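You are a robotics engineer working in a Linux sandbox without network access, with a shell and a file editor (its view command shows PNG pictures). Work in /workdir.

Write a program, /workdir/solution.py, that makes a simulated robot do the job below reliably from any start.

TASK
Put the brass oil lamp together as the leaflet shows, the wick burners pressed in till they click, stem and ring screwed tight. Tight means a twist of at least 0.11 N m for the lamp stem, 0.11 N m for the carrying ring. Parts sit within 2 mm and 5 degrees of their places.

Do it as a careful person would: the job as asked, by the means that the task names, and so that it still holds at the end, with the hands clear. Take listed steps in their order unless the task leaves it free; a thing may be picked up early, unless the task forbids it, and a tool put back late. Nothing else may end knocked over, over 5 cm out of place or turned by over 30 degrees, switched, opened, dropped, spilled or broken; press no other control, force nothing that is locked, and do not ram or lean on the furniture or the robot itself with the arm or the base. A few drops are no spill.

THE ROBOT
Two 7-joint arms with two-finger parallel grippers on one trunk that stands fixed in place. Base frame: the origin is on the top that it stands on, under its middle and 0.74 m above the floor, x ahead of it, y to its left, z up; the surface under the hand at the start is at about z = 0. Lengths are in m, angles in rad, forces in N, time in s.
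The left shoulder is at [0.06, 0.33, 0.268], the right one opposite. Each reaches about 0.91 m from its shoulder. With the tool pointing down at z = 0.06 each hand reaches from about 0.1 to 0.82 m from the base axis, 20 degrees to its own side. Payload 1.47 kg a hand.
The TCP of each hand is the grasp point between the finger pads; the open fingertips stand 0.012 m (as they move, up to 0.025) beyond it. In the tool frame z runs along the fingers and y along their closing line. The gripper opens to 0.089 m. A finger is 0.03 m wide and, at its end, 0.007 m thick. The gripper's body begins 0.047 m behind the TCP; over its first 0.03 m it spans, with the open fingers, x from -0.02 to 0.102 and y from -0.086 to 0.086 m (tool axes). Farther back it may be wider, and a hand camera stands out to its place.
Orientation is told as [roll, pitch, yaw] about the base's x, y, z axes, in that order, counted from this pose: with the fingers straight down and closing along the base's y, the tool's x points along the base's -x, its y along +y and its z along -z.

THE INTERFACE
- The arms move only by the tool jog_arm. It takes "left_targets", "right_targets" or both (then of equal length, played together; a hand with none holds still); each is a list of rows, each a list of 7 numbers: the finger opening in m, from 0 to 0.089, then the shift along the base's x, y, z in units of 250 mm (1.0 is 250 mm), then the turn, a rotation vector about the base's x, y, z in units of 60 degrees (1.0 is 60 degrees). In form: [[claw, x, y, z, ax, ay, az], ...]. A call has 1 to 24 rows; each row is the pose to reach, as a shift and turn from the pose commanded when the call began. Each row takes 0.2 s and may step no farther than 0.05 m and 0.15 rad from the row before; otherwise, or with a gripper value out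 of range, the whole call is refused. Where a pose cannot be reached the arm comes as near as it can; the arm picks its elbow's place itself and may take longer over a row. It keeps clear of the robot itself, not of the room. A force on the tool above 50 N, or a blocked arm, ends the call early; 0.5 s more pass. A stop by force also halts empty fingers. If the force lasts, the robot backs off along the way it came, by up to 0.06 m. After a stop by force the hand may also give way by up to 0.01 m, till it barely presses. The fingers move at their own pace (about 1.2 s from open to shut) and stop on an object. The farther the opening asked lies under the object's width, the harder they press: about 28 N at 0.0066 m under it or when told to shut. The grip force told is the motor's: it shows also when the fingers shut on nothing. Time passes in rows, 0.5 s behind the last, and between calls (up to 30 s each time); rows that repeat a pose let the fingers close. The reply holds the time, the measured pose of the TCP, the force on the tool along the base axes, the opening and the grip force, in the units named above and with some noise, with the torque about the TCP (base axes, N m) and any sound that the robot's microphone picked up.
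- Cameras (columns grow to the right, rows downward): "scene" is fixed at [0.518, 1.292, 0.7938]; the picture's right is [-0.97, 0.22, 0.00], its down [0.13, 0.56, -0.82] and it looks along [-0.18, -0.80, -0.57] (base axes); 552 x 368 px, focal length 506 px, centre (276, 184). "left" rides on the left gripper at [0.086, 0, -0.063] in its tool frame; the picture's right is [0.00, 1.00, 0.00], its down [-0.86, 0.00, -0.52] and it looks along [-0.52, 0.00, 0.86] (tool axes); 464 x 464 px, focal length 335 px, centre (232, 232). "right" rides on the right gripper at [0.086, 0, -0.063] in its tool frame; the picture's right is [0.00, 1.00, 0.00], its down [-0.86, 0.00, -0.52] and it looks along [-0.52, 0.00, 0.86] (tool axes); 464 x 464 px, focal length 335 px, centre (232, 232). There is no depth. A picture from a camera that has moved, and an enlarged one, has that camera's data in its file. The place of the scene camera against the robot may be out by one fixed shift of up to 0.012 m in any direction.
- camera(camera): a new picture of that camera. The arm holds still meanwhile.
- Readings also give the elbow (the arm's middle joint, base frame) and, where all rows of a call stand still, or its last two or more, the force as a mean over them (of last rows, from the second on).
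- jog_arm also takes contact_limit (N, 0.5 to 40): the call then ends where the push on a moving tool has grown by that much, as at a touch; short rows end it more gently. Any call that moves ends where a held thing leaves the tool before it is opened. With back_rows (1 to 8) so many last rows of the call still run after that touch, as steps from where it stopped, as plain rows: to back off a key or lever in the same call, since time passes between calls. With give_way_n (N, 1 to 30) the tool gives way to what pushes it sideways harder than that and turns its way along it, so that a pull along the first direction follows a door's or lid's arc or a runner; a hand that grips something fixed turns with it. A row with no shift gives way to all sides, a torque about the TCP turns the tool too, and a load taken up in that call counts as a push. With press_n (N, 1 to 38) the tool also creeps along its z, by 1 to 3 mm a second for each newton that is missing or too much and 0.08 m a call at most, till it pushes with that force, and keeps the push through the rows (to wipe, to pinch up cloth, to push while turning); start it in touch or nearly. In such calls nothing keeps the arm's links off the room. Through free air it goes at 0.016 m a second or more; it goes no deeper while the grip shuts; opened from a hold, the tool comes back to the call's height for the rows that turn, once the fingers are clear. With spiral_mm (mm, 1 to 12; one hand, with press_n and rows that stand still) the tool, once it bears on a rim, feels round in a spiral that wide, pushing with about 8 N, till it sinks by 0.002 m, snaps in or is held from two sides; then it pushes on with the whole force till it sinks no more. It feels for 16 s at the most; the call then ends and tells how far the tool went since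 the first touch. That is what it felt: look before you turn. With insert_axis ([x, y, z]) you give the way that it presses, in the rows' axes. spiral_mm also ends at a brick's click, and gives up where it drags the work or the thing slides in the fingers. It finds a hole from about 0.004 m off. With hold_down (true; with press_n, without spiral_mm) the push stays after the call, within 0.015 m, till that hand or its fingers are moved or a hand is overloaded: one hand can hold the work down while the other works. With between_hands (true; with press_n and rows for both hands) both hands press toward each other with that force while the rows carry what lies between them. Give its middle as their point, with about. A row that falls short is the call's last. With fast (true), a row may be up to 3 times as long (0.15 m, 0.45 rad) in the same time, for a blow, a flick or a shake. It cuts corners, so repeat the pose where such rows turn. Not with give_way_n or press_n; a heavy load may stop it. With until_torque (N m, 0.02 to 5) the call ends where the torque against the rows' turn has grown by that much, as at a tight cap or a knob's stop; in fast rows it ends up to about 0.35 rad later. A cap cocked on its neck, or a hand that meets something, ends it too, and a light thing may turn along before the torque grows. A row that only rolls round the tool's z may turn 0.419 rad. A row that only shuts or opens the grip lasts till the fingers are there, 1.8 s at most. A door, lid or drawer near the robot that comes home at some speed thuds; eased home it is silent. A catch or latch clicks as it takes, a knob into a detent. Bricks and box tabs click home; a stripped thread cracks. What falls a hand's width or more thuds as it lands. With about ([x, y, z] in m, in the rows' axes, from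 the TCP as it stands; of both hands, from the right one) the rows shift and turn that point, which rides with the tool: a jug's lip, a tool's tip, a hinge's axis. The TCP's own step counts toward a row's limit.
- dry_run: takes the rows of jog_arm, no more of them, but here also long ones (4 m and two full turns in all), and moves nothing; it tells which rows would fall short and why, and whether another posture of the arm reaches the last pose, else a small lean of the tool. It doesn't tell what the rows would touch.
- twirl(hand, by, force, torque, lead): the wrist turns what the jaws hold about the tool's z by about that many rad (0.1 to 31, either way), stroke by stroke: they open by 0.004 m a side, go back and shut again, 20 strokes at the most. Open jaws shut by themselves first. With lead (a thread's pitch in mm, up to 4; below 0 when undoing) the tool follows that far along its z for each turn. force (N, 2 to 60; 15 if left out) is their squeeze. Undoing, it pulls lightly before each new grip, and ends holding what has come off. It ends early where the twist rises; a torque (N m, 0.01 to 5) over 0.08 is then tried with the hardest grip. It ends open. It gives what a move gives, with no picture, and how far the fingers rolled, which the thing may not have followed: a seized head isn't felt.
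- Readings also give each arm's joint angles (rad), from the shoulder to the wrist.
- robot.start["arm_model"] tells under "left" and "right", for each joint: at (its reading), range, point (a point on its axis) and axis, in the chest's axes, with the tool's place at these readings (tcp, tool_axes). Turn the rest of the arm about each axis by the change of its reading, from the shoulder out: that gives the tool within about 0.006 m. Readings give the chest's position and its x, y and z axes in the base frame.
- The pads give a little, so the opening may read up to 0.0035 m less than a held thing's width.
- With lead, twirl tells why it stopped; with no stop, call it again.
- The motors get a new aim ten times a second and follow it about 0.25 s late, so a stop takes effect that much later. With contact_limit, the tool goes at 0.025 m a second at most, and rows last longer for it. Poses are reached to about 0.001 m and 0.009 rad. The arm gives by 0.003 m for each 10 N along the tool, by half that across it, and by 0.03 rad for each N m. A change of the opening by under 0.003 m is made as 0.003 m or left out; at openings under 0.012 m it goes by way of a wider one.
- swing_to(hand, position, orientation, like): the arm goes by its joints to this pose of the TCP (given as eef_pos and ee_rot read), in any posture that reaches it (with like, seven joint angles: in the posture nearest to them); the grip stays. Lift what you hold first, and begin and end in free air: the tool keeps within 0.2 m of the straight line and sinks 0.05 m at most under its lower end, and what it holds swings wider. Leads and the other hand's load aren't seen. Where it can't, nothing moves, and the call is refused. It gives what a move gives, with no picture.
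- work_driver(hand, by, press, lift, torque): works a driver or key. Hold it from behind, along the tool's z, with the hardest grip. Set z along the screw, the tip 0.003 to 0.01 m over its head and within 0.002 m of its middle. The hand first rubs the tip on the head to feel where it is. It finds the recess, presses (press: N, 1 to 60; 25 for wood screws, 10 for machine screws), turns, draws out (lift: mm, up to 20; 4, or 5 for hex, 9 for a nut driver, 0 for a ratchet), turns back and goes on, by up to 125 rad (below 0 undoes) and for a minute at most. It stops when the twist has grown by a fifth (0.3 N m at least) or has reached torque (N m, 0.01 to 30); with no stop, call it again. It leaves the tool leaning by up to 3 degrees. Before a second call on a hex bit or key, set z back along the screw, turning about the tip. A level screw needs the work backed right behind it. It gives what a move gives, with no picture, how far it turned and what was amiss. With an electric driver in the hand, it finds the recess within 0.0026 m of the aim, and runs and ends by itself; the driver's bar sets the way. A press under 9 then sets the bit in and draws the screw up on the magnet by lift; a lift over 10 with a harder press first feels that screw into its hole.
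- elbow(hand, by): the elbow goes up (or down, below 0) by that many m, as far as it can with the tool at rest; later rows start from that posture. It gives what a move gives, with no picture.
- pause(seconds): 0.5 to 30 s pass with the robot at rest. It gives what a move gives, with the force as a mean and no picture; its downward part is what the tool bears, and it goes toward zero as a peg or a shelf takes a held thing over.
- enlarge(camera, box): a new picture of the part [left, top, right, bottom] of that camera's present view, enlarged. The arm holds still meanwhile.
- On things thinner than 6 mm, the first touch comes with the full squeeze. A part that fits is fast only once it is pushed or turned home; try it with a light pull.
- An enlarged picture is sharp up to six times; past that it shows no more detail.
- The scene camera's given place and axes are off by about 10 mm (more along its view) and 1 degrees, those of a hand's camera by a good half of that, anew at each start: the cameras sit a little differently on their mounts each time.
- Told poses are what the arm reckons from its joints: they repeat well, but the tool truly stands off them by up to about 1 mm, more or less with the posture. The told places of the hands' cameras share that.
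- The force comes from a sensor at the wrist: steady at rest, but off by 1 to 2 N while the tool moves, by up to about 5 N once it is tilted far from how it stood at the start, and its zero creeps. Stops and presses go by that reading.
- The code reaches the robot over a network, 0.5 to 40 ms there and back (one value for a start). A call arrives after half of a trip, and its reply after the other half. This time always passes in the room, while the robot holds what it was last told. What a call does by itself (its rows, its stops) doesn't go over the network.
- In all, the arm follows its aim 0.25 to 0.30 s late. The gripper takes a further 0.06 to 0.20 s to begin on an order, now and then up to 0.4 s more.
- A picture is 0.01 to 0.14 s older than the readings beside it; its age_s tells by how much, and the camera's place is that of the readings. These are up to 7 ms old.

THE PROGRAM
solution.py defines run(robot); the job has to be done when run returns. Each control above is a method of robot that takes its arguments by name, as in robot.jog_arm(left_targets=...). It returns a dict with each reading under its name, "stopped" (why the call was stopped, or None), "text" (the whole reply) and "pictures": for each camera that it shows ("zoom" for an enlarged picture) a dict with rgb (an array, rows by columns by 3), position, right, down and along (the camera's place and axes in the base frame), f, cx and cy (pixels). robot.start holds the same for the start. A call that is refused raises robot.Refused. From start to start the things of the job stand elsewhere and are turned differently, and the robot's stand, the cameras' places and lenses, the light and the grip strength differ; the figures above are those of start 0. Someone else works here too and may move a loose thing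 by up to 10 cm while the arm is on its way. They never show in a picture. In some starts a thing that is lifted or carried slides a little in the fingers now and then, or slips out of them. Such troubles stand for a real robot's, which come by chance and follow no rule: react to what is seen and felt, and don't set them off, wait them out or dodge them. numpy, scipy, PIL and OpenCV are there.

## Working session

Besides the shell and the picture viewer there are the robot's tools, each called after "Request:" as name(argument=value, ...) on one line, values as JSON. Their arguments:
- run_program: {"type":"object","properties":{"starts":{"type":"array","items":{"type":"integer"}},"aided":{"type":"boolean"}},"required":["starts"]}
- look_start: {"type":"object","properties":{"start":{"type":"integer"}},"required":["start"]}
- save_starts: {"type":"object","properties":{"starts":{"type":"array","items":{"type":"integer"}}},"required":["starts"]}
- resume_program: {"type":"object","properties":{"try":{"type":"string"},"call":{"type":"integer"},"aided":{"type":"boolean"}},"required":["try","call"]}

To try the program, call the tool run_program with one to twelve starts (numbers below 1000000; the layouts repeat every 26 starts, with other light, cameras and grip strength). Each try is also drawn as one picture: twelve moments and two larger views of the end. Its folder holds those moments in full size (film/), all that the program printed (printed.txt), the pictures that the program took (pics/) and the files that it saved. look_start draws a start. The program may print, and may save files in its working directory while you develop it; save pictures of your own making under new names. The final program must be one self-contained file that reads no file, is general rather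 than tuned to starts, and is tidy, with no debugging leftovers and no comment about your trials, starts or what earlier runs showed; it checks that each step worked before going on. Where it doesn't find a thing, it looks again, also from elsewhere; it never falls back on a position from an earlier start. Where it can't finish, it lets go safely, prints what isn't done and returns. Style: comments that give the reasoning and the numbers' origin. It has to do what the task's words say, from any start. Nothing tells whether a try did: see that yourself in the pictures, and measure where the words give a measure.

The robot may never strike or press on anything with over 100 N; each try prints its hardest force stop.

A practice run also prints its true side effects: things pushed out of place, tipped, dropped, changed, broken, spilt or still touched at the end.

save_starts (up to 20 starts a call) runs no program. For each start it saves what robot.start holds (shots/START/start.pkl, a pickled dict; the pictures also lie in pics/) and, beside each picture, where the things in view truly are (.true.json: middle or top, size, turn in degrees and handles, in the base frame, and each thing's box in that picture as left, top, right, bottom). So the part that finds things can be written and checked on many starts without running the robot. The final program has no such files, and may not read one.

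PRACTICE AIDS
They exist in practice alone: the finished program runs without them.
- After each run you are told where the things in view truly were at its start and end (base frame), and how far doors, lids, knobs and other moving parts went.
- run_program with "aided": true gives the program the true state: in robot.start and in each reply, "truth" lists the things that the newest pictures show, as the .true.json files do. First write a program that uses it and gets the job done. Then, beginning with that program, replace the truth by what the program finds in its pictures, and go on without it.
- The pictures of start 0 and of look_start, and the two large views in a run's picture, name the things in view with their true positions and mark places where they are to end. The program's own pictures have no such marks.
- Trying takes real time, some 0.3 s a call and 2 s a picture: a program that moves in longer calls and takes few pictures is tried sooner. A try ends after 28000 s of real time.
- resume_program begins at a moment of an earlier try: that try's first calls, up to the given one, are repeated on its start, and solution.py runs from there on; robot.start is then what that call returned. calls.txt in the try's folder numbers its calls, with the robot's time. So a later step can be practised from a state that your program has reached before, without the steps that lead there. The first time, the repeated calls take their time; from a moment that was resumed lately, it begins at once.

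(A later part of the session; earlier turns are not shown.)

```bash
cd /workdir && cat src/60_picture.py
```

```text
# ---------------------------------------------------------------- pictures

def ramp(x, low, high):
    return np.clip((x - low) / (high - low), 0, 1)


def chroma(rgb):
    """Log ratios red to green and green to blue, which do not depend on the exposure."""
    logs = np.log(rgb + 12.0)      # the offset keeps the grain of dark places small
    return logs[..., 0] - logs[..., 1], logs[..., 1] - logs[..., 2]


def sample(image, uv, outside=0):
    flat = np.clip(uv, -5, 5000).astype(np.float32).reshape(-1, 2)
    padded = np.vstack([flat, np.zeros((1000 - len(flat) % 1000, 2), np.float32)]).reshape(-1, 1000, 2)
    values = cv2.remap(image, padded, None, cv2.INTER_LINEAR, borderValue=outside)
    return values.reshape(-1, *image.shape[2:])[:len(flat)].reshape(uv.shape[:-1] + image.shape[2:])


def fill_hull(canvas, uv, value):
    hull = cv2.convexHull(np.clip(uv, -2e4, 2e4).astype(np.float32))
    cv2.fillConvexPoly(canvas, np.round(hull * 16).astype(np.int32), value, shift=4)


class Picture:
    """One picture of a hand camera, with a 0..1 map for each material."""

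    def __init__(self, data, arm):
        self.rgb = cv2.GaussianBlur(np.asarray(data["rgb"], np.float32), (0, 0), 0.7)
        self.f, self.centre = data["f"], np.array([data["cx"], data["cy"]]) - 0.5
        self.told = frame(rot(rotvec(np.c_[data["right"], data["down"], data["along"]])), data["position"])
        self.arm, self._mount, self._camera = arm, None, None
        self.cover = np.full(self.rgb.shape[:2], 9, np.float32)     # depth of what blocks the view
        for ball in np.vstack([POST] + [a.body()[:len(ARM_BALLS)] for a in (arm, arm.other)]):
            self.block(ball[:3] + 0.9 * ball[3] * unit(grid(*[(-1, -0.3, 0.3, 1)] * 3)))
        for _, corners in POST_BASE:
            self.block(corners)
        self.block_boxes(arm.pose, hand_boxes(arm.width)[:8])
        self.block_boxes(arm.other.pose, hand_boxes(arm.other.width))
        self.classify()

    def classify(self):
        """Thresholds lie between the clusters in (red/green, green/blue): table (0.19, 0.12),
        boards (0.33, 0.27), brass (0.25, above 0.5), copper (above 0.5, alike), bead (below 0)."""
        rgb = self.rgb * self.arm.white
        red, yellow = chroma(rgb)
        wood = (red > 0.11) & (red < 0.45) & (yellow < red + 0.02) & (self.cover > 5)
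        shade = np.median(rgb[..., 1][wood]) + 5 if wood.mean() > 0.02 else 85
        r, g, b = np.moveaxis(rgb / min(shade, 100), -1, 0)
        brass = ramp(yellow - red, 0.08, 0.26) * ramp(yellow, 0.3, 0.48)
        copper = np.maximum(ramp(red, 0.44, 0.56), ramp(r - g, 0.55, 0.8)) * (1 - brass)
        # Polished copper mirrors the lamps.  Unlike white paint, such a glaring patch has a warm rim.
        glare = ramp(r, 2.1, 2.45)
        patches = ndimage.label(cv2.dilate(glare, np.ones((5, 5))) > 0)[0]
        rim = np.bincount(patches.ravel(), ((g < 2.3) * (np.maximum(copper, brass) - 0.08)).ravel())
        glare *= rim[patches] > 0
        pale = ramp(b, 1.1, 1.5) * ramp(-red, -0.15, -0.09) * ramp(red, -0.12, -0.05)
        self.maps = {"brass": brass, "copper": np.maximum(copper, glare * (1 - brass)), "dull copper": copper,
                     "pale": pale, "steel": pale, "blue": ramp(-red, 0.02, 0.2),
                     "board": ramp(yellow, 0.15, 0.24) * ramp(red, 0.2, 0.27) * ramp(g, 0.75, 0.95),
                     "wood": ramp(red, 0.08, 0.14) * ramp(red - yellow, -0.06, 0)}
        self.maps = {name: m.astype(np.float32) for name, m in self.maps.items()}

    @property
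    def camera(self):
        if self._mount is not self.arm.mount:
            self._mount = self.arm.mount
            self._camera = self.told @ frame(rot(self._mount[3:]), self._mount[:3])
        return self._camera

    def project(self, points):
        local = (points - self.camera[:3, 3]) @ self.camera[:3, :3]
        depth = local[..., 2]
        return self.centre + self.f * local[..., :2] / np.maximum(depth, 0.004)[..., None], depth

    def block(self, corners, depth=None):
        """Notes a convex body that hides what lies behind it."""
        uv, depths = self.project(corners)
        if depths.max() > 0.02:
            mask = np.zeros(self.cover.shape, np.uint8)
            fill_hull(mask, uv[depths > 0.004], 1)
            np.minimum(self.cover, depth or depths.mean(), out=self.cover, where=mask > 0)

    def block_boxes(self, tool, boxes):
        """Fingers are close to what they hold, so their depth is worked out for each pixel."""
        view = inv(tool) @ self.camera
        for box in boxes:
            uv, depths = self.project(apply(tool, box_corners(box)))
            if depths.min() > 0.004:
                mask = np.zeros(self.cover.shape, np.uint8)
                fill_hull(mask, uv, 1)
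                v, u = np.nonzero(mask)
                rays = np.c_[(np.c_[u, v] - self.centre) / self.f, np.ones(len(u))] @ view[:3, :3].T
                self.cover[v, u] = np.minimum(self.cover[v, u], box_entry(box, view[:3, 3], rays))

    def sees(self, points):
        uv, depth = self.project(points)
        return (depth > 0.03) & (sample(self.cover, np.round(uv)) > depth)

    def shows(self, material, points):
        return sample(self.maps[material], self.project(points)[0])

    def project_pieces(self, pieces, T):
        cuts = np.cumsum([len(points) for _, points in pieces])[:-1]
        world = apply(T, np.vstack([points for _, points in pieces]))
        return np.split(self.project(world)[0], cuts), np.split(world, cuts)

    def outline(self, pieces, T, others=()):
        """Points on the model's outline: place in space, outward normal in the picture, colour.
        Left out are those that the other pieces hide, or back with the same colour."""
        uvs, worlds = self.project_pieces(pieces, T)
        low = np.maximum(np.min([uv.min(0) for uv in uvs], 0), 0) - 3
        span = (np.minimum(np.max([uv.max(0) for uv in uvs], 0), self.cover.shape[::-1]) + 3 - low).max()
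        scale = 400 / max(span, 10)
        canvas = np.zeros((400, 400), np.uint8)
        points, normals, colours = [], [], []
        for (colour, _), uv, world in zip(pieces, uvs, worlds):
            uv = (uv - low) * scale
            fill_hull(canvas, uv, 255)
            ring = cv2.convexHull(uv.astype(np.float32), returnPoints=False)[:, 0]
            ring = np.r_[ring, ring[0]]
            sides = np.diff(uv[ring], axis=0)
            along = np.r_[0, np.cumsum(norm(sides))]
            where = np.interp(np.arange(2, along[-1], max(6, scale, along[-1] / 400)), along, np.arange(len(ring)))
            side, share = where.astype(int), (where % 1)[:, None]
            points.append(world[ring[side]] + share * (world[ring[side + 1]] - world[ring[side]]))
            normals.append(unit(sides[side][:, ::-1] * [1, -1]))
            colours += [colour] * len(side)
        points, normals, colours = np.vstack(points), np.vstack(normals), np.array(colours, str)
        at, depth = self.project(points)
        beside = (at - low) * scale + 2.5 * normals
        # Steel mirrors its surroundings and has no colour to go by.
        keep = (sample(canvas, beside, 255) == 0) & self.sees(points) & (colours != "steel")
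        if others:
            for (colour, _), uv, world in zip(others, *self.project_pieces(others, np.eye(4))):
                uv = (uv - low) * scale
                if (uv.max(0) > 0).all() and (uv.min(0) < 400).all():
                    canvas[:] = 0
                    fill_hull(canvas, uv, 255)
                    behind = (colours != colour) & (self.project(world.mean(0))[1] > depth + 0.008)
                    keep &= behind | (sample(canvas, beside) == 0)
        return points[keep], normals[keep], colours[keep]

    def edges(self, pieces, T, reach, others=()):
        """Looks across the outline, within reach, for the place where each colour ends.
        Gives the points, their outward directions in space, the offsets (m) and how plain each is."""
        points, normals, colours = self.outline(pieces, T, others)
        if not len(points):
            return points, points, np.zeros(0), np.zeros(0)
        uv, depth = self.project(points)
        span = max(reach * self.f / np.median(depth), 2.0)
        step = max(span / 14, 0.7)
        n = int(span / step) + 5
        offsets = np.arange(-n, n + 1) * step
        lines = uv[:, None] + offsets[:, None] * normals[:, None]
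        inside = np.zeros(lines.shape[:2])
        for colour in set(colours):
            inside[colours == colour] = sample(self.maps[colour], lines[colours == colour])
        across = np.array([1, 1, 1, 1, 0, -1, -1, -1, -1]) / 4
        rgb = sample(self.rgb, lines)
        # Before a background of like colour, a sharp step in brightness still counts for a little.
        contrast = norm(ndimage.correlate1d(np.log(rgb + 12), across, axis=1))
        faint = 0.3 * ndimage.correlate1d(inside, across.clip(0), axis=1) * ramp(contrast, 0.2, 0.45)
        fall = np.maximum(ndimage.correlate1d(inside, across, axis=1), faint)
        slope = norm(np.gradient(rgb, axis=1))
        free = ndimage.minimum_filter1d(sample(self.cover, np.round(lines)), 5, axis=1) > depth[:, None] - 0.004
        merit = fall * np.sqrt(slope) * free * np.exp(-0.7 * (offsets / span) ** 2)
        k, rows = merit[:, 4:-4].argmax(1) + 4, np.arange(len(uv))
        plain = ramp((fall * free)[rows, k], 0.15, 0.5)
        k += slope[rows[:, None], k[:, None] + [-1, 0, 1]].argmax(1) - 1
        a, b, c = (slope[rows, k + i] for i in (-1, 0, 1))
        pixels = offsets[k] + step * np.clip(0.5 * (a - c) / np.minimum(a - 2 * b + c, -1e-6), -0.6, 0.6)
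        local = np.c_[normals, -((uv - self.centre) * normals).sum(1) / self.f]
        found = points, local @ self.camera[:3, :3].T, pixels * depth / self.f, plain
        return [column[free[:, n]] for column in found]


# ---------------------------------------------------------------- fitting models to pictures

def freedom(shift, turn, axes=np.eye(3)):
    """Stiffness that holds a fit to its first guess: spreads in mm and degrees along the axes."""
    spread = np.r_[np.broadcast_to(shift, 3) * MM, np.broadcast_to(turn, 3) * DEG]
    both = np.kron(np.eye(2), axes)
    return both @ np.diag(spread ** -2.0) @ both.T


ON_TABLE = freedom((20, 20, 0.05), (0.02, 0.02, 20))
ANYHOW = freedom(10, 15)
MOUNT_PRIOR = freedom(6, 0.6)       # as the robot's data sheet gives it
ARM_ERROR = 0.5 * MM                # spread of the tool's true place about the told one


class Fit:
    """A model whose pose is being fitted, among other pieces that stay where they are.
    quality is the share of its outline that lies on edges; spread is how uncertain the pivot's place
    is against that of the last model fitted with it."""

    def __init__(self, pieces, pose, stiffness, others=(), pivot=None):
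        self.pieces, self.pose, self.stiffness, self.others = pieces, pose, stiffness, others
        self.pivot = np.vstack([points for _, points in pieces]).mean(0) if pivot is None else pivot
        self.moved, self.quality, self.qualities, self.spread = np.zeros(6), 0.0, {}, np.inf


def refine(fits, pictures, reaches=(6, 5, 4, 3, 2, 1.4, 1, 0.7), calibrate=False, anchor=None):
    """Gauss-Newton on all outlines in all pictures, with edges sought within shrinking reaches (mm).
    Each picture may shift by the arm's error, except the anchor: the poses then come out as the arm
    in that posture reckons them.  With calibrate, the cameras' mounts are unknowns too."""
    mounts = 6 * len(fits)
    size = mounts + 12 + 4 * len(pictures)
    slips = np.zeros((len(pictures), 4))        # each picture's shift, and by how many pixels blur swells things
    arms = {p.arm.hand: p.arm for p in pictures}
    for reach in np.array(reaches) * MM:
        H, g = np.zeros((size, size)), np.zeros(size)

        def prior(at, stiffness, value):
            H[at:at + len(value), at:at + len(value)] += stiffness
            g[at:at + len(value)] -= stiffness @ value

        for i, hand in enumerate(HANDS):
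            if calibrate and hand in arms:
                prior(mounts + 6 * i, MOUNT_PRIOR, arms[hand].mount)
            else:
                prior(mounts + 6 * i, 1e16 * np.eye(6), np.zeros(6))
        for j, slip in enumerate(slips):
            spread = np.array([1e-6 if pictures[j] is anchor else ARM_ERROR] * 3 + [0.3])
            prior(mounts + 12 + 4 * j, np.diag(spread ** -2.0), slip)
        for i, fit in enumerate(fits):
            prior(6 * i, fit.stiffness, fit.moved)
            pivot = apply(fit.pose, fit.pivot)
            fit.qualities, counts = {}, []
            for j, picture in enumerate(pictures):
                if not picture.sees(apply(fit.pose, np.vstack([p[::6] for _, p in fit.pieces]))).any():
                    continue
                points, out, offset, plain = picture.edges(fit.pieces, shifted(fit.pose, slips[j, :3]), reach, fit.others)
                if len(points) < 12:
                    continue
                C = picture.camera
                pixel = norm(pivot - C[:3, 3]) / picture.f
                offset -= pixel * slips[j, 3]
                fit.qualities[picture] = np.mean((plain > 0.3) & (np.abs(offset) < max(0.6 * MM, pixel)))
                counts.append(len(points))
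                J = np.c_[out, np.cross(points - pivot, out),
                          -out @ C[:3, :3], -np.cross(points - C[:3, 3], out) @ C[:3, :3], out, np.full(len(out), pixel)]
                # Neighbouring points err alike, so a picture counts as 40 of them at most.
                weight = (plain / (1 + (offset / max(reach / 2.5, 0.7 * pixel)) ** 2) ** 2
                          * min(1, 40 / len(points)) / max(0.12 * MM, 0.3 * pixel) ** 2)
                m, s = mounts + 6 * HANDS.index(picture.arm.hand), mounts + 12 + 4 * j
                at = np.r_[6 * i:6 * i + 6, m:m + 6, s:s + 4]
                H[np.ix_(at, at)] += J.T @ (J * weight[:, None])
                g[at] += J.T @ (weight * offset)
            fit.quality = np.average(list(fit.qualities.values()), weights=counts) if counts else 0.0
        step = np.linalg.solve(H, g)
        for i, fit in enumerate(fits):
            d = step[6 * i:6 * i + 6]
            fit.pose = shifted(turned(fit.pose, d[3:], apply(fit.pose, fit.pivot)), d[:3])
            fit.moved = fit.moved + d
        for i, hand in enumerate(HANDS):
            if calibrate and hand in arms:
                arms[hand].mount = arms[hand].mount + step[mounts + 6 * i:mounts + 6 * i + 6]
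        slips += step[mounts + 12:].reshape(-1, 4)
    for i, fit in enumerate(fits[:-1]):
        apart = np.eye(3, size, 6 * i) - np.eye(3, size, mounts - 6)
        fit.spread = np.sqrt(np.linalg.eigvalsh(apart[:2] @ np.linalg.solve(H, apart[:2].T)).max())
    return fits[0]


def any_way_up(shape):
    """Directions all round the part, some 20 degrees apart, leaving out those that look alike."""
    ups = []
    for polar in np.arange(0, 181, 20 if shape.fold else 15) * DEG:
        count = max(1, round(16 * np.sin(polar) / shape.fold)) if shape.fold else 1
        for around in np.arange(count) * 2 * np.pi / (count * max(shape.fold, 1)):
            ups.append(np.sin(polar) * level(around - np.pi / 2) + np.cos(polar) * EZ)
    return ups


def resting_poses(shape, rests):
    """The ways the part may lie, each with its middle over the origin and its lowest point at z = 0."""
    for up in rests:
        upright = abs(up[2]) > 0.999
        for yaw in np.arange(0, 360 / (shape.fold or 360) if upright else 360, 15) * DEG:
            R = rot(EZ * yaw) @ rot(least_turn(up, EZ))
            yield frame(R, np.r_[-(R @ shape.middle)[:2], -(shape.corners @ R[2]).min()])


def match(shape, pictures, spot, radius, others, rests):
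    """Coarse search round a spot on the table: slides the silhouette of each resting pose over the
    colour maps.  What the other parts explain doesn't count.  Gives (score, pose), best first."""
    spot = np.r_[spot[:2], 0]
    cell = np.clip(shape.reach / 22, 1 * MM, 2.2 * MM)
    steps = np.arange(-radius, radius + 1e-9, cell)
    places = spot + grid(steps, steps, (0, 0.008, 0.016))        # on the table or up on a board
    half = int((shape.reach + 0.007) / cell)
    extent = half + int((1.4 * radius + 0.02 + (shape is STEM) * 0.1) / cell)
    colours = sorted({colour for colour, _ in shape.pieces})
    crops = []
    for picture in pictures:
        centre, depth = picture.project(spot + 0.02 * EZ)
        scale = max(depth, 0.03) / picture.f / cell
        uv = centre + grid(*[np.arange(-extent, extent + 1)] * 2)[:, ::-1].reshape(2 * extent + 1, -1, 2) / scale
        taken = np.zeros(uv.shape[:2], np.uint8)
        for _, piece in others:
            fill_hull(taken, (picture.project(piece)[0] - centre) * scale + extent, 1)
        usable = (sample(picture.cover, np.round(uv)) > depth) & (taken == 0)
        maps = {c: sample(cv2.GaussianBlur(picture.maps[c], (0, 0), 0.5 / scale), uv) for c in colours}
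        own = np.max([m for c, m in maps.items() if c not in ("pale", "steel")], 0) * usable
        crops.append((picture, centre, scale, np.dstack([(1.5 * m - 0.5) * usable for m in maps.values()] + [-own])))
    found = []
    for T in resting_poses(shape, rests):
        middle, score = apply(T, shape.middle), 0
        for picture, centre, scale, evidence in crops:
            origin = picture.project(spot + middle)[0]
            labels = np.zeros((2 * half + 1,) * 2, np.uint8)
            uvs, worlds = picture.project_pieces(shape.pieces, shifted(T, spot))
            for i in np.argsort([-norm(w.mean(0) - picture.told[:3, 3]) for w in worlds]):
                fill_hull(labels, (uvs[i] - origin) * scale + half, colours.index(shape.pieces[i][0]) + 1)
            band = (cv2.dilate(labels, np.ones((7, 7), np.uint8)) > 0) & (labels == 0)
            template = np.dstack([labels == i + 1 for i in range(len(colours))] + [band]).astype(np.float32)
            scores = cv2.matchTemplate(evidence, template, cv2.TM_CCORR) / max((labels > 0).sum(), 1)
            score = score + sample(scores, (picture.project(places + middle)[0] - centre) * scale + extent - half, -1)
        found.append((score.max() / len(crops), shifted(T, places[score.argmax()])))
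    return sorted(found, key=lambda f: -f[0])
```

```bash
cd /workdir && cat src/70_finding.py src/75_looking.py
```

```text
# ---------------------------------------------------------------- finding things on the table

CELL = 4 * MM
PLAN_X, PLAN_Y = np.arange(-0.25, 0.95, CELL), np.arange(-0.85, 0.9, CELL)     # all that the arms reach
PLAN = grid(PLAN_X, PLAN_Y, [0]).reshape(len(PLAN_X), len(PLAN_Y), 3)

# Shares of a model's outline that lie on edges: a plain match, and the least that is believed.
SURE, CREDIBLE = 0.8, 0.7

# The two peg boards: size, and pegs from the middle with x toward the wall.
BOARDS = [((0.123, 0.160, 0.010), [(0.024, -0.040), (-0.036, 0.047), (-0.036, -0.039), (0.024, 0.047)]),
          ((0.142, 0.190, 0.016), [(0.019, 0.040), (0.027, -0.066)])]
PEG = skin(lathe("board", [(3.8, 0), (3.8, 14)], sides=8)[0][1], 3 * MM)


def balance_colours(pictures, arm):
    """Sets the camera's gains so that the table before the robot has its usual colour."""
    own = [p for p in pictures if p.arm is arm]
    table = grid(np.arange(0.1, 0.45, 0.01), np.arange(-0.3, 0.5, 0.01), [0])
    seen = [sample(p.rgb, p.project(table)[0])[p.sees(table) & (unit(p.told[:3, 3] - table)[:, 2] > 0.8)] for p in own]
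    red, yellow = np.median(chroma(np.vstack(seen)), axis=1)
    arm.white = np.exp(np.clip([0.185 - red, 0, yellow - 0.115], -0.2, 0.2)).astype(np.float32)
    for picture in own:
        picture.classify()


def from_above(pictures, material, height):
    """A material's map at one height, averaged over the pictures, and how many saw each cell."""
    total, count = np.zeros((2,) + PLAN.shape[:2], np.float32)
    for picture in pictures:
        uv, depth = picture.project(PLAN + height * EZ)
        steep = picture.told[2, 3] - height > 0.35 * depth
        seen = steep & (depth > 0.03) & (sample(picture.cover, np.round(uv)) > depth)
        total += seen * sample(picture.maps[material], uv)
        count += seen
    return total / np.maximum(count, 1), count


def on_plan(image, points):
    return sample(image, (points[..., 1::-1] - PLAN[0, 0, 1::-1]) / CELL)


def best_placement(layers, yaws):
    """The pose on the table at which the weighted points of each layer (map, points, weight) sum highest."""
    best = (-np.inf, None)
    half = int(max(norm(points).max() for _, points, _ in layers) / CELL) + 2
    for yaw in yaws:
        score = 0
        for image, points, weight in layers:
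            kernel = np.zeros((2 * half + 1,) * 2, np.float32)
            cells = np.round(points @ rot(EZ * yaw).T / CELL).astype(int) + half
            np.add.at(kernel, (cells[:, 0], cells[:, 1]), weight / len(points))
            score = score + cv2.filter2D(image, -1, kernel, borderType=cv2.BORDER_CONSTANT)
        if score.max() > best[0]:
            best = (score.max(), frame(rot(EZ * yaw), PLAN.reshape(-1, 3)[score.argmax()]))
    return best


def leaflet_face(across, heights):
    """Points on the A3 leaflet, which leans back by 27 degrees from the middle of its lower edge."""
    points = grid([0], across, heights)
    return points + 0.51 * points[:, 2:] * EX


def find_leaflet(pictures, world):
    """A pale sheet 0.42 m wide, with the table showing before it and beside it."""
    layers = []
    for height in (0.012, 0.08):
        pale, wood = (from_above(pictures, material, height)[0] for material in ("pale", "wood"))
        face = leaflet_face(np.linspace(-0.2, 0.2, 60), [height])
        layers += [(pale - wood, face, 1), (wood - pale, leaflet_face([-0.235, -0.22, 0.22, 0.235], [height]), 0.6)]
        if height < 0.05:
            layers.append((wood - pale, face - 0.02 * EX, 1))
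    score, T = best_placement(layers, np.arange(0, 360, 3) * DEG)
    if score < 2:
        raise Trouble("the leaflet was not found")
    world.leaflet = T
    across = np.linspace(-0.215, 0.215, 50)
    stand = grid(np.linspace(0, 0.19, 20), across, [0.003])
    world.furniture = np.vstack([POST_POINTS, apply(T, leaflet_face(across, np.linspace(0, 0.27, 36))), apply(T, stand)])
    world.wall = (T[:3, 0], apply(T, 0.2 * EX) @ T[:3, 0])


def hide_leaflet(picture, world):
    """Its drawings of the parts must not be taken for the parts."""
    if world.leaflet is not None:
        for y, z in grid(np.linspace(-0.215, 0.129, 5), (0, 0.09, 0.18)):
            patch = apply(world.leaflet, leaflet_face((y, y + 0.086), (z, z + 0.09)))
            picture.block(patch, max(picture.project(patch)[1].min() - 0.03, 0.02))


def find_boards(pictures, world):
    facing = heading(world.leaflet[:3, 0])
    for size, pegs in BOARDS[::-1]:
        board = from_above(pictures, "board", size[2])[0]
        brass = from_above(pictures, "brass", size[2])[0]
        half = np.array(size[:2]) / 2
        patch = grid(*(np.arange(-h - 0.016, h + 0.016, CELL / 2) for h in half), [0])
        beyond = (np.abs(patch[:, :2]) - half).max(1)
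        taken = np.zeros(board.shape, np.float32)
        for other, T in world.boards:
            taken += (np.abs(apply(inv(T), PLAN)[..., :2]) < np.array(other[:2]) / 2).all(-1)
        layers = [(board - brass - taken, patch[beyond < 0], 1), (board - brass, patch[beyond > 0], -1)]
        score, T = best_placement(layers, facing + np.arange(-90, 90, 2) * DEG)
        if score > 0.25:
            top = grid(*((-h, h) for h in half), [size[2]])
            T = refine([Fit([("board", top)], T, ON_TABLE)], pictures, (6, 4, 3)).pose
            world.boards.append((size, T))
            surface = grid(*(np.linspace(-h, h, int(h / 0.00075)) for h in half), [size[2]])
            posts = [thinned(PEG, 2 * MM) + (x, y, size[2]) for x, y in pegs]
            world.furniture = np.vstack([world.furniture, apply(T, np.vstack([surface] + posts))])
            if T[:3, 0] @ world.leaflet[:3, 0] > np.cos(15 * DEG):      # the boards lie square to the wall
                world.wall = (T[:3, 0], apply(world.leaflet, 0.21 * EX) @ T[:3, 0])


def support_height(world, point):
    return max([size[2] for size, T in world.boards
                if (np.abs(apply(inv(T), point)[:2]) < np.array(size[:2]) / 2).all()] + [0.0])


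def find_table_top(pictures, world, shoulders):
    """The convex patch of wood, less what the robot's three flanges and the leaflet stand on."""
    wood = cv2.morphologyEx((from_above(pictures, "wood", 0)[0] > 0.6).astype(np.uint8), cv2.MORPH_OPEN, np.ones((7, 7)))
    labels = ndimage.label(wood)[0]
    top = np.zeros(wood.shape, np.uint8)
    fill_hull(top, np.argwhere(labels == np.bincount(labels[labels > 0]).argmax())[:, ::-1], 1)
    for flange in shoulders + [np.zeros(3)]:
        top[norm((PLAN - flange)[..., :2]) < 0.06] = 0
    behind, across, _ = np.moveaxis(apply(inv(world.leaflet), PLAN), -1, 0)
    top[((behind > 0) & (np.abs(across) < 0.215)) | (PLAN @ world.wall[0] > world.wall[1] + 0.03)] = 0
    world.top = top


def coloured_spots(pictures, shape, top):
    """Places on the table where the pictures agree on the part's main colour, strongest first."""
    colour = "dull copper" if shape is BURNER else "blue" if shape is BEAD else "brass"
    strength = 0
    for height in (0.007,) if shape is BURNER else (0.008, 0.02, 0.033):
        share, count = from_above(pictures, colour, height)
        strength = np.maximum(strength, cv2.GaussianBlur(share * count / (count + 0.5), (0, 0), 1.2) * top)
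    peaks = (strength == ndimage.maximum_filter(strength, 9)) & (strength > 0.12)
    spots = []
    for spot in PLAN[peaks][np.argsort(-strength[peaks])]:
        if all(norm(spot - s) > max(0.02, 0.5 * min(shape.reach, 0.07)) for s in spots):
            spots.append(spot)
    return spots


def telling_views(pictures, point, count):
    """The sharpest pictures of a point, from differing directions."""
    round_it = point + grid(*[(-0.025, 0, 0.025)] * 2, [0])
    merit = {p: p.sees(round_it).mean() ** 3 * p.f / norm(p.told[:3, 3] - point) for p in pictures if p.sees(point)}
    chosen = []
    while merit and len(chosen) < count:
        chosen.append(max(merit, key=merit.get))
        ray = unit(chosen[-1].told[:3, 3] - point)
        merit = {p: m * min(1, 0.3 + 1.5 * norm(unit(p.told[:3, 3] - point) - ray))
                 for p, m in merit.items() if p is not chosen[-1]}
    return chosen


def likely_poses(name, pictures, world):
    """(score, pose) at each spot of the part's colour that no other part explains, best first."""
    shape, others = KIT[name], world.pieces([name])
    known = np.vstack([apply(T, KIT[n].sparse) for n, T in world.poses.items() if n != name] + [9 * EX])
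    spots = [s for s in coloured_spots(pictures, shape, world.top) if norm(known[:, :2] - s[:2]).min() > 0.004]
    guesses = []
    for spot in spots[:30 if shape is FOOT else 16]:
        views = telling_views(pictures, spot + 0.015 * EZ, 3)
        if views:
            guesses += match(shape, views, spot, min(0.8 * shape.reach, 0.045), others, shape.rests)[:3]
    return sorted(guesses, key=lambda g: -g[0])


def best_fit(shape, poses, pictures, others):
    fits = [refine([Fit(shape.pieces, T, ANYHOW, others)], telling_views(pictures, apply(T, shape.middle), 5))
            for T in poses]
    return max(fits, key=lambda fit: fit.quality)


def squared_up(shape, T):
    """Of the poses that look alike, the one with a level y axis, and the bead's z upward."""
    if shape.fold:
        return T
    axis = -T[:3, 2] if shape is BEAD and T[2, 2] < 0 else T[:3, 2]
    R = rot(EZ * heading(axis)) @ rot(EY * np.arccos(np.clip(axis[2], -1, 1)))
    return frame(R, apply(T, shape.middle) - R @ shape.middle)


def settle(shape, fit, pictures, world):
    """Pictures from above tell height and tilt poorly.  So a part is taken to lie flat on the table
    or a board wherever that suits them as well as the free fit does."""
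    T = squared_up(shape, fit.pose)
    middle, up = apply(T, shape.middle), T[2, :3]
    for rest in shape.rests:
        spins = np.arange(shape.fold) * 2 * np.pi / shape.fold if shape.fold else [heading(up) - heading(rest)]
        turn = min((least_turn(T[:3, :3] @ rot(EZ * spin) @ rest, EZ) for spin in spins), key=norm)
        flat = turned(T, turn, middle)
        drop = apply(flat, shape.corners)[:, 2].min() - support_height(world, middle)
        if norm(turn) < 25 * DEG and abs(drop) < 5 * MM:
            rested = refine([Fit(shape.pieces, shifted(flat, -drop * EZ), ON_TABLE, fit.others)], pictures)
            if rested.quality > fit.quality - 0.03:
                return rested
    fit.pose = T
    return fit


def recognise(name, guess, pictures, world):
    """The best fit near the guessed pose: as guessed, else lying as usual, else any way up."""
    shape, others = KIT[name], world.pieces([name])
    best = best_fit(shape, [guess], pictures, others)
    for rests in (shape.rests, any_way_up(shape)):
        if best.quality < SURE:
            spot = apply(guess, shape.middle)
            found = match(shape, pictures[-3:], spot, 0.6 * min(shape.reach, 0.05), others, rests)
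            best = max(best, best_fit(shape, [T for _, T in found[:6]], pictures, others), key=lambda fit: fit.quality)
    return settle(shape, best, pictures, world)


def calibrate_on_foot(pictures, world):
    """The foot is large enough to be found while the cameras' mounts are still 10 mm off."""
    score, T = max(likely_poses("foot", pictures, world), key=lambda g: g[0], default=(0, None))
    if score < 0.4:
        raise Trouble("the lamp foot was not found")
    fit = Fit(FOOT.pieces, frame(p=np.r_[T[:2, 3], 0]), ON_TABLE)
    world.poses["foot"] = refine([fit], pictures, (16, 12, 8, 5, 3, 2, 1.5), calibrate=True).pose

# ---------------------------------------------------------------- taking pictures

CAMERA_AT = np.array([0.086, 0, -0.063])       # in the tool frame
CAMERA_SLANT = np.arctan2(0.52, 0.86)


def snap(arm, points=None, margin=0.012):
    """A picture with the hand's camera, enlarged to the given points if there are any."""
    if points is not None:
        points = (thinned(points, 0.006)[:, None] + margin * np.vstack([np.eye(3), -np.eye(3)])).reshape(-1, 3)
        local = apply(inv(arm.pose @ arm.camera @ frame(rot(arm.mount[3:]), arm.mount[:3])), points)
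        uv = np.clip(arm.size / 2 + arm.f * local[:, :2] / np.maximum(local[:, 2:], 0.02), 0, arm.size)
        half = np.clip(0.5 * np.ptp(uv, axis=0).max() + 6, arm.size / 11, arm.size / 2)
        centre = np.clip((uv.min(0) + uv.max(0)) / 2, half, arm.size - half)
        box = np.r_[centre - half, centre + half].round().clip(0, arm.size)
        data = arm.call("enlarge", camera=arm.hand, box=box.tolist())["pictures"]["zoom"]
    else:
        data = arm.call("camera", camera=arm.hand)["pictures"][arm.hand]
    picture = Picture(data, arm)
    hide_leaflet(picture, arm.world)
    return picture


def viewing_pose(point, yaw, slant, distance):
    """The tool pose that shows the point a little above the picture's middle, clear of the fingers;
    slant is the angle of the line of sight from straight down."""
    R = tool_axes(yaw, CAMERA_SLANT - slant - 8 * DEG)
    eye = point - distance * (np.sin(slant) * level(yaw) - np.cos(slant) * EZ)
    return frame(R, eye - R @ CAMERA_AT)


def visible_share(eye, points, balls, tool, boxes):
    """How many of the points neither the balls nor a gripper hide from the eye."""
    rays, centres = points - eye, balls[:, :3] - eye
    along = np.clip(centres @ unit(rays).T, 0, norm(rays))
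    misses = (centres ** 2).sum(1)[:, None] - 2 * along * (centres @ unit(rays).T) + along ** 2
    seen = (misses > balls[:, 3:] ** 2).all(0)
    for box in boxes:
        seen &= box_entry(box, apply(inv(tool), eye), rays @ tool[:3, :3]) > 1
    return seen.mean()


def viewing_postures(arm, subjects, distance, slants, earlier):
    """(cost, arm, posture) for seeing all the clouds of points, from another side than the earlier
    pictures did."""
    points = np.vstack(subjects)
    middle = (points.min(0) + points.max(0)) / 2
    poses = [viewing_pose(middle, yaw * DEG, slant * DEG, distance + more)
             for yaw in range(0, 360, 24) for slant in slants for more in (0, 0.1)]
    costs, q = arm.best_postures([[T] for T in poses], arm.width)
    options = list(zip(poses, costs + 0.6, q[:, 0]))
    # Staying put will do if all is in the picture, above the fingers, from a fitting height.
    view = arm.pose @ arm.camera
    x, y, depth = apply(inv(view), points).T
    slant = np.arccos(unit(view[:3, 3] - middle)[2]) / DEG
    if (np.abs(x) < 0.55 * depth).all() and (np.abs(y + 0.23 * depth) < 0.33 * depth).all() \
            and min(slants) - 12 < slant < max(slants) + 12:
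        options.append((arm.pose, 0, arm.q))
    other, things = arm.other, arm.world.tree().data
    things = things[(norm(things - middle) < 0.4) & (cKDTree(points).query(things, distance_upper_bound=0.02)[0] > 0.008)]
    fixed = np.vstack([POST, other.body()[:len(ARM_BALLS)], np.c_[things, np.full(len(things), 0.005)]])
    gripper = other.pose, hand_boxes(other.width)
    ranked = []
    for T, cost, posture in options:
        if np.isfinite(cost) and arm.clearance(posture, planning=True)[0] > 0.025:
            eye = apply(T, CAMERA_AT)
            balls = np.vstack([fixed, arm.body(posture)[:len(ARM_BALLS)]])
            seen = min(visible_share(eye, s[::len(s) // 40 + 1], balls, *gripper) for s in subjects)
            apart = min([norm(np.cross(unit(eye - middle), unit(p.camera[:3, 3] - middle))) for p in earlier] + [0.8])
            in_the_way = arm.clearance(posture)[0] < 0.025
            if seen > 0.25:
                ranked.append((cost + 5 * (1 - seen) + 6 * (0.8 - apart) + 5 * norm(eye - middle)
                               + 0.15 * norm(posture - arm.q) + 0.5 * in_the_way, arm, posture))
    return ranked


def look(arms, subjects, slants, earlier=(), margin=0.012):
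    """One of the arms goes to where it sees the subjects best, and takes a picture of them."""
    points = np.vstack(subjects)
    distance = 0.17 + 0.55 * min(np.ptp(points, axis=0).max() + 2 * margin, 0.3)
    ranked = sorted((r for arm in arms for r in viewing_postures(arm, subjects, distance, slants, earlier)),
                    key=lambda r: r[0])
    for _, arm, posture in ranked[:3]:
        try:
            arm.travel([posture])
        except NoWay:
            continue
        return snap(arm, points, margin)
    raise NoWay("there is no place to look from")
```

```bash
cd /workdir && cat src/80_grips.py src/85_scout.py
```

```text
# ---------------------------------------------------------------- choosing a grip

# Places on the pads, in the tool's x and z, where the middle of the held stretch may come to lie.
PAD_X, PAD_Z = np.arange(-15, 15.1, 1.5)[:, None] * MM, np.arange(-3, 29, 1.0) * MM
AMPLE, SCANT = 4.5 * MM, 1.3 * MM       # gaps: no worry, and just over the arm's error
PLAY = 14 * MM                          # how much wider than the part the fingers come down
LET_GO = 7 * MM                         # and how much they open to let go
HOVER = 0.07

Plan = namedtuple("Plan", "cost arm grip width goal postures")


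def careful_boxes(opening, shut_to=None):
    """Far from the pads, an error of a degree or two counts: the gripper's body is taken 4 mm larger."""
    boxes = hand_boxes(opening, shut_to)
    boxes[8:] += np.array([[-4], [4]]) * MM
    return boxes


def table_gaps(R, centre, boxes):
    """The gripper's height over the table, for each place of the centre on the pads."""
    return centre[2] + (boxes * R[2]).min(1).sum(1).min() - PAD_X * R[2, 0] - PAD_Z * R[2, 2]


def point_gaps(local, boxes):
    """Likewise its gap to points, which are given from the centre along the tool's axes."""
    squares = np.full((PAD_X.size, PAD_Z.size), AMPLE ** 2, np.float32)
    least, most = np.array([PAD_X.min(), 0, PAD_Z.min()]) - AMPLE, np.array([PAD_X.max(), 0, PAD_Z.max()]) + AMPLE
    for low, high in boxes:
        near = local[(local[:, 1] > low[1] - AMPLE) & (local[:, 1] < high[1] + AMPLE)]
        near = near[((near > low - most) & (near < high - least)).all(1)]
        if len(near):
            dx, dy, dz = (np.maximum(0, np.maximum(low[i] - v, v - high[i])).astype(np.float32) ** 2
                          for i, v in enumerate(near[:, i, None, None] + by for i, by in enumerate((PAD_X, 0, PAD_Z))))
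            squares = np.minimum(squares, (dx + dy + dz).min(0))
    return np.sqrt(squares)


def gap_cost(gaps):
    return np.where(gaps < SCANT, np.inf, (np.maximum(0, AMPLE - gaps) / (3 * MM)) ** 3)


def hold_cost(axis, length, width):
    """A long line of contact, well inside the pads' edges, keeps the part from pivoting."""
    t = np.linspace(-length / 2, length / 2, 21)[:, None, None]
    inside = np.minimum(0.015 - np.abs(PAD_X + t * axis[0]), fingertip(width) - PAD_Z - t * axis[2])
    line = ramp(inside, 0.5 * MM, 3.5 * MM).mean(0) * length
    off_centre = (PAD_X ** 2 + (PAD_Z - 0.008) ** 2) / 0.04 ** 2
    return np.where(line < 1.5 * MM, np.inf, 7 * MM / np.maximum(line, MM) + off_centre)


def tilt_cost(R):
    """Upright tools reach best, and feel forces best."""
    return 0.3 * (np.arccos(np.clip(-R[2, 2], -1, 1)) / (45 * DEG)) ** 2 + 2 * R[2, 1] ** 2


def grip_choices(world, name, pose, goals, coaxial):
    """(cost, part's pose in the tool frame, width, goal) for every grip with which the gripper has
    room both where the part lies and at a goal."""
    shape, choices = KIT[name], []
    for hold in shape.holds[:1] if coaxial else shape.holds:
        centre, width = hold.centre, hold.width
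        own = graded(shape.cloud, centre) - centre
        taking, leaving = careful_boxes(width + PLAY, width), careful_boxes(width + LET_GO, width)
        surroundings, at_goal = {}, {}

        def room_cost(T, R, boxes):
            place, R = apply(T, centre), T[:3, :3] @ R
            gaps = table_gaps(R, place, boxes)
            if R[2, 2] > 0.1 or abs(R[2, 1]) > 0.72 or gaps.max() < SCANT:
                return np.inf
            key = tuple(place.round(4))
            if key not in surroundings:
                surroundings[key] = world.points(place, [name]) - place
            return gap_cost(np.minimum(gaps, point_gaps(surroundings[key] @ R, boxes))) + tilt_cost(R)

        for pitch, around in grid([0] if coaxial else np.arange(-180, 180, 7.5), hold.sides) * DEG:
            R = hold.axes @ tool_axes(around, pitch)
            if min(goal[2, :3] @ R[:, 2] for goal in goals) > 0.1:
                continue
            cost = room_cost(pose, R, taking)
            if np.isinf(cost).all():
                continue
            local = own @ R
            beside = local[np.abs(local[:, 1]) > width / 2 + 0.5 * MM]       # the rest lies between the pads
            cost = cost + hold_cost(hold.axes[:, 2] @ R, hold.length, width) + gap_cost(np.minimum(
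                point_gaps(beside, taking[[0, 1, 2, 4, 5, 6]]), point_gaps(local, taking[[3, *range(7, 13)]])))
            if coaxial:
                cost[np.abs(PAD_X[:, 0]) > 0.1 * MM] = np.inf
            for goal in goals if np.isfinite(cost).any() else []:
                key = tuple(np.r_[(goal[:3, :3] @ R).ravel(), apply(goal, centre)].round(3))
                if key not in at_goal:
                    at_goal[key] = room_cost(goal, R, leaving)
                total = cost + at_goal[key]
                i, k = np.unravel_index(total.argmin(), total.shape)
                if np.isfinite(total[i, k]):
                    choices.append((total[i, k], frame(R.T, (PAD_X[i, 0], 0, PAD_Z[k]) - R.T @ centre), width, goal))
    return sorted(choices, key=lambda c: c[0])


def upward(tool, by):
    """The way straight up from a pose, which is the way down to it too."""
    return [shifted(tool, h * EZ) for h in np.linspace(0, by, 3)]


def way_is_free(world, tool, by, boxes, without):
    points = world.points(apply(tool, 0.015 * EZ), without)
    return all(hand_gap(shifted(tool, h * EZ), boxes, points) > 0.6 * MM for h in np.arange(0, by, 0.006))


def plan_transfer(arms, world, name, pose, goals, rise, coaxial=False):
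    """The cheapest way for one hand to take the part and lower it by rise to one of the goals, or None."""
    choices, known, best = grip_choices(world, name, pose, goals, coaxial), {}, None

    def reaching(arm, tools, by, opening):
        """Costs and postures, worked out once for tool poses within a centimetre or so of each other."""
        keys = [(arm, by, *T[:3, :3].round(2).ravel(), *(T[:3, 3] / 0.015).round()) for T in tools]
        new = {key: T for key, T in zip(keys, tools) if key not in known}
        if new:
            known.update(zip(new, zip(*arm.best_postures([upward(T, by) for T in new.values()], opening))))
        return [known[key] for key in keys]

    for first in range(0, len(choices), 300):
        batch = choices[first:first + 300]
        if best and best.cost < batch[0][0] + 0.7:
            break
        opening, plans = max(c[2] for c in batch) + PLAY, []
        for arm in arms:
            takes = reaching(arm, [pose @ inv(c[1]) for c in batch], HOVER, opening)
            takes = [(c, take) for c, take in zip(batch, takes) if np.isfinite(take[0])]
            puts = reaching(arm, [c[3] @ inv(c[1]) for c, _ in takes], rise, opening)
            plans += [Plan(c[0] + take[0] + put[0], arm, *c[1:], take[1]) for (c, take), put in zip(takes, puts)]
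        for plan in sorted(plans, key=lambda p: p.cost)[:40]:
            if plan.cost >= (best.cost if best else np.inf):
                break
            boxes = hand_boxes(plan.width + PLAY, plan.width)
            if way_is_free(world, pose @ inv(plan.grip), HOVER, boxes, [name]):
                best = plan
    return best


def best_way(arms, world, tools, by, opening, without, shut_to=None):
    """Of several tool poses, the one that an arm best comes straight down to: (arm, index, postures)."""
    boxes, points = careful_boxes(opening, shut_to), world.points(apply(tools[0], 0.015 * EZ), without)
    room = [gap_cost(max(hand_gap(T, boxes, points), SCANT)) + tilt_cost(T) for T in tools]
    ways = []
    for arm in arms:
        costs, postures = arm.best_postures([upward(T, by) for T in tools], opening)
        ways += [(cost + room[i], arm, i, postures[i]) for i, cost in enumerate(costs) if np.isfinite(cost)]
    for _, arm, i, postures in sorted(ways, key=lambda w: w[0]):
        if way_is_free(world, tools[i], by, hand_boxes(opening, shut_to), without):
            return arm, i, postures
    raise NoWay("no hand gets there")


def free_spots(world, name, shoulders):
    """A few places on the table with room all round, handy for both arms."""
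    spots = grid(np.arange(0.2, 0.6, 0.02), np.arange(-0.4, 0.6, 0.02), [0])
    spots = spots[on_plan(cv2.erode(world.top, np.ones((35, 35))), spots) > 0]
    things = np.vstack([world.furniture] + [apply(T, KIT[n].sparse) for n, T in world.poses.items() if n != name])
    room = cKDTree(things[:, :2]).query(spots[:, :2])[0]
    merit = np.minimum(room, 0.14) - 0.3 * sum(np.maximum(0, np.abs(norm((spots - s)[:, :2]) - 0.45) - 0.1) for s in shoulders)
    chosen = []
    for i in np.argsort(-merit):
        if room[i] > min(KIT[name].reach, 0.065) + 0.015 and all(norm(spots[i] - s) > 0.1 for s in chosen):
            chosen.append(spots[i])
    return chosen[:4]


# ---------------------------------------------------------------- knowing where things are

YAWS = np.arange(0, 360, 15) * DEG


def look_round(arm):
    """Five pictures all round, by turning the wrist alone."""
    q, pictures = arm.q, []
    for q[6] in np.linspace(2.5, -2.5, 5) * (1 if q[6] > 0 else -1):
        arm.swing(q)
        pictures.append(snap(arm))
    return pictures


def spun(T, yaws):
    return [T @ frame(rot(EZ * yaw)) for yaw in yaws]


class Scout:
    """Keeps the world's poses true, by sending the hands' cameras to look."""

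    def __init__(self, world, arms):
        self.world, self.arms = world, arms
        self.built = ["foot"]          # what the lamp consists of so far
        self.last_seen = {}            # where to begin the search for a part that is missing

    @property
    def free_arms(self):
        return [arm for arm in self.arms if not arm.load]

    def survey(self):
        """Pictures from well above the tallest thing, then a first map and the cameras' true mounts."""
        world = self.world
        for arm in self.arms:
            arm.jog((0.42 - arm.pose[2, 3]) * EZ, step=0.03)
        pictures = [p for arm in self.arms for p in look_round(arm)]
        with suppress(Trouble):
            find_leaflet(pictures, world)
        for arm in sorted(self.arms, key=lambda a: a.pose[1, 3] * a.kin.shoulder[1]):
            station = (0.27, 0.48 * arm.kin.shoulder[1], 0.33)      # between the bases, where the arms hid the table
            costs, q = arm.best_postures([[frame(tool_axes(yaw), station)] for yaw in (0, 3)], OPEN)
            arm.go(q[costs.argmin(), 0])
        pictures += [p for arm in self.arms for p in look_round(arm)]
        for arm in self.arms:
            balance_colours(pictures, arm)
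        find_leaflet(pictures, world)
        for picture in pictures:
            hide_leaflet(picture, world)
        find_table_top(pictures, world, [arm.kin.shoulder for arm in self.arms])
        calibrate_on_foot(pictures, world)
        find_boards(pictures, world)
        doubtful = []
        for name in list(KIT)[1:]:
            guesses = [T for score, T in likely_poses(name, pictures, world)[:3] if score > 0]
            fit = best_fit(KIT[name], guesses, pictures, world.pieces()) if guesses else None
            if fit and fit.quality > 0.4:
                world.poses[name] = fit.pose
            if not fit or fit.quality < CREDIBLE:
                doubtful.append(name)
        for arm in self.arms:
            arm.choose_parkings()
        self.calibrate(pictures)
        for name in doubtful:
            with suppress(Trouble):        # it is sought again when its turn comes
                self.locate(name)

    def calibrate(self, pictures):
        """Close views of the foot's rim from four sides fix each mount to about half a millimetre."""
        foot, close = self.world.poses["foot"], []
        for arm in self.arms:
            own = []
            for slants in ((8,), (35,), (45, 55), (25,)):
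                with suppress(NoWay):
                    own.append(look([arm], [apply(foot, FOOT.sparse)], slants, own[-2:]))
            close += own
        fit = refine([Fit(FOOT.pieces, foot, ON_TABLE)], pictures + close, calibrate=True)
        self.world.poses["foot"] = fit.pose
        if np.mean([fit.qualities.get(p, 0) > 0.5 for p in close]) < 0.8 and pictures:
            self.locate_lamp()
            self.calibrate([])

    def examine(self, name, guess):
        """Close pictures from two or three sides; tells whether the part is there."""
        shape, pictures = KIT[name], []
        colours = {colour for colour, _ in shape.pieces} - {"pale", "steel"}
        for slants in ((35, 50) if shape is STEM else (8, 22), (40, 52), (25, 45)):
            points = apply(guess, shape.sparse)
            pictures.append(look(self.free_arms, [points], slants, pictures, margin=0.016))
            if sum(pictures[-1].shows(colour, points).mean() for colour in colours) < 0.05:
                return False
            if len(pictures) > 1:
                fit = recognise(name, guess, pictures, self.world)
                if fit.quality > CREDIBLE and sum(q > 0.55 for q in fit.qualities.values()) > 1:
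                    self.world.poses[name] = fit.pose
                    return True
                guess = fit.pose if fit.quality > 0.4 else guess
        return False

    def locate(self, name):
        """Measures a loose part where it was; if it is gone, searches the table from there outward."""
        world, shape = self.world, KIT[name]
        if name in world.poses:
            self.last_seen[name] = apply(world.poses[name], shape.middle)
            if self.examine(name, world.poses[name]):
                return
            del world.poses[name]
        last = self.last_seen.get(name, 0.2 * EX) * (1, 1, 0)
        centres = grid(np.arange(0.05, 0.8, 0.22), np.arange(-0.6, 0.85, 0.24), [0])
        pictures, tried = [], []
        for centre in [last] + sorted(centres, key=lambda c: norm(c - last)):
            patch = centre + grid(*[np.linspace(-0.12, 0.12, 9)] * 2, [0.02])
            patch = patch[on_plan(world.top, patch) > 0]
            if len(patch) < 10:
                continue
            with suppress(NoWay):
                for _ in range(2):
                    pictures.append(look(self.free_arms, [patch], (10, 28), pictures[-1:]))
                for score, T in likely_poses(name, pictures, world)[:9]:
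                    spot = apply(T, shape.middle)
                    if score > 0.03 and all(norm(spot - s) > 0.03 for s in tried):
                        tried.append(spot)
                        if self.examine(name, T):
                            return
        raise Trouble(f"the {shape.name} was not found")

    def shift_lamp(self, by):
        for name in self.built:
            self.world.poses[name] = shifted(self.world.poses[name], by * (1, 1, 0))

    def locate_lamp(self):
        before = self.world.poses["foot"]
        try:
            self.locate("foot")
            by = self.world.poses["foot"][:3, 3] - before[:3, 3]
        finally:
            self.world.poses["foot"] = before
        self.shift_lamp(by)

    def measure(self, arm, name, guesses, stiffness, target, point):
        """Fits a part and the piece of the lamp that it goes on (at point) to the same pictures: one by the
        working arm as it stands and more by the other.  The arms' errors then cancel between the two,
        and both poses come out as the working arm reckons them.  Gives the part's pose."""
        world, shape, base = self.world, KIT[name], self.world.poses[target]
        seat = apply(base, KIT[target].sparse)
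        subjects = [apply(guesses[0], shape.sparse), seat[norm(seat - point) < (0.05 if target == "stem" else 0.085)]]
        if target == "stem":
            subjects[1] = subjects[1][subjects[1][:, 2] > max(apply(world.poses[n], KIT[n].corners)[:, 2].max()
                                                              for n in self.built if n != "stem") - 0.025]
        rest = world.pieces([name, target])
        pictures = [snap(arm, np.vstack(subjects), 0.008)]
        for slants in ((55, 70), (45, 60, 75), (35, 55, 75)):
            pictures.append(look([arm.other], subjects, slants, pictures))
            lamp = first_good(KIT[target], spun(base, [0, *YAWS[1:8]] if target == "font" else [0]), pictures,
                              freedom((20, 20, 2), (1, 1, 20)) if target == "font" else ON_TABLE,
                              rest + placed(shape.pieces, guesses[0]))
            part = first_good(shape, guesses, pictures, stiffness, rest + placed(lamp.pieces, lamp.pose))
            lamp.others, lamp.pivot = rest + placed(shape.pieces, part.pose), apply(inv(lamp.pose), point)
            part.pivot = np.zeros(3)
            refine([part, lamp], pictures, (2, 1.4, 1, 0.7, 0.5), anchor=pictures[0])
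            if min(part.quality, lamp.quality) > 0.6 and part.spread < 0.3 * MM:
                self.shift_lamp(apply(lamp.pose, apply(inv(base), point) * (0, 0, 1)) - base[:3, 3])
                if target == "font":
                    world.poses[target] = lamp.pose
                return part.pose
        raise LampLost("the lamp is not where it was") if lamp.quality < 0.6 else Trouble(f"the {shape.name} is not as expected")


class LampLost(Trouble):
    """The pictures do not show the lamp at its place."""


def first_good(shape, guesses, pictures, stiffness, others):
    """The fit from the first guess that leads to a plain match, else the best."""
    fits = []
    for T in guesses:
        fits.append(refine([Fit(shape.pieces, T, stiffness, others)], pictures))
        if fits[-1].quality > SURE:
            break
    return max(fits, key=lambda fit: fit.quality)
```

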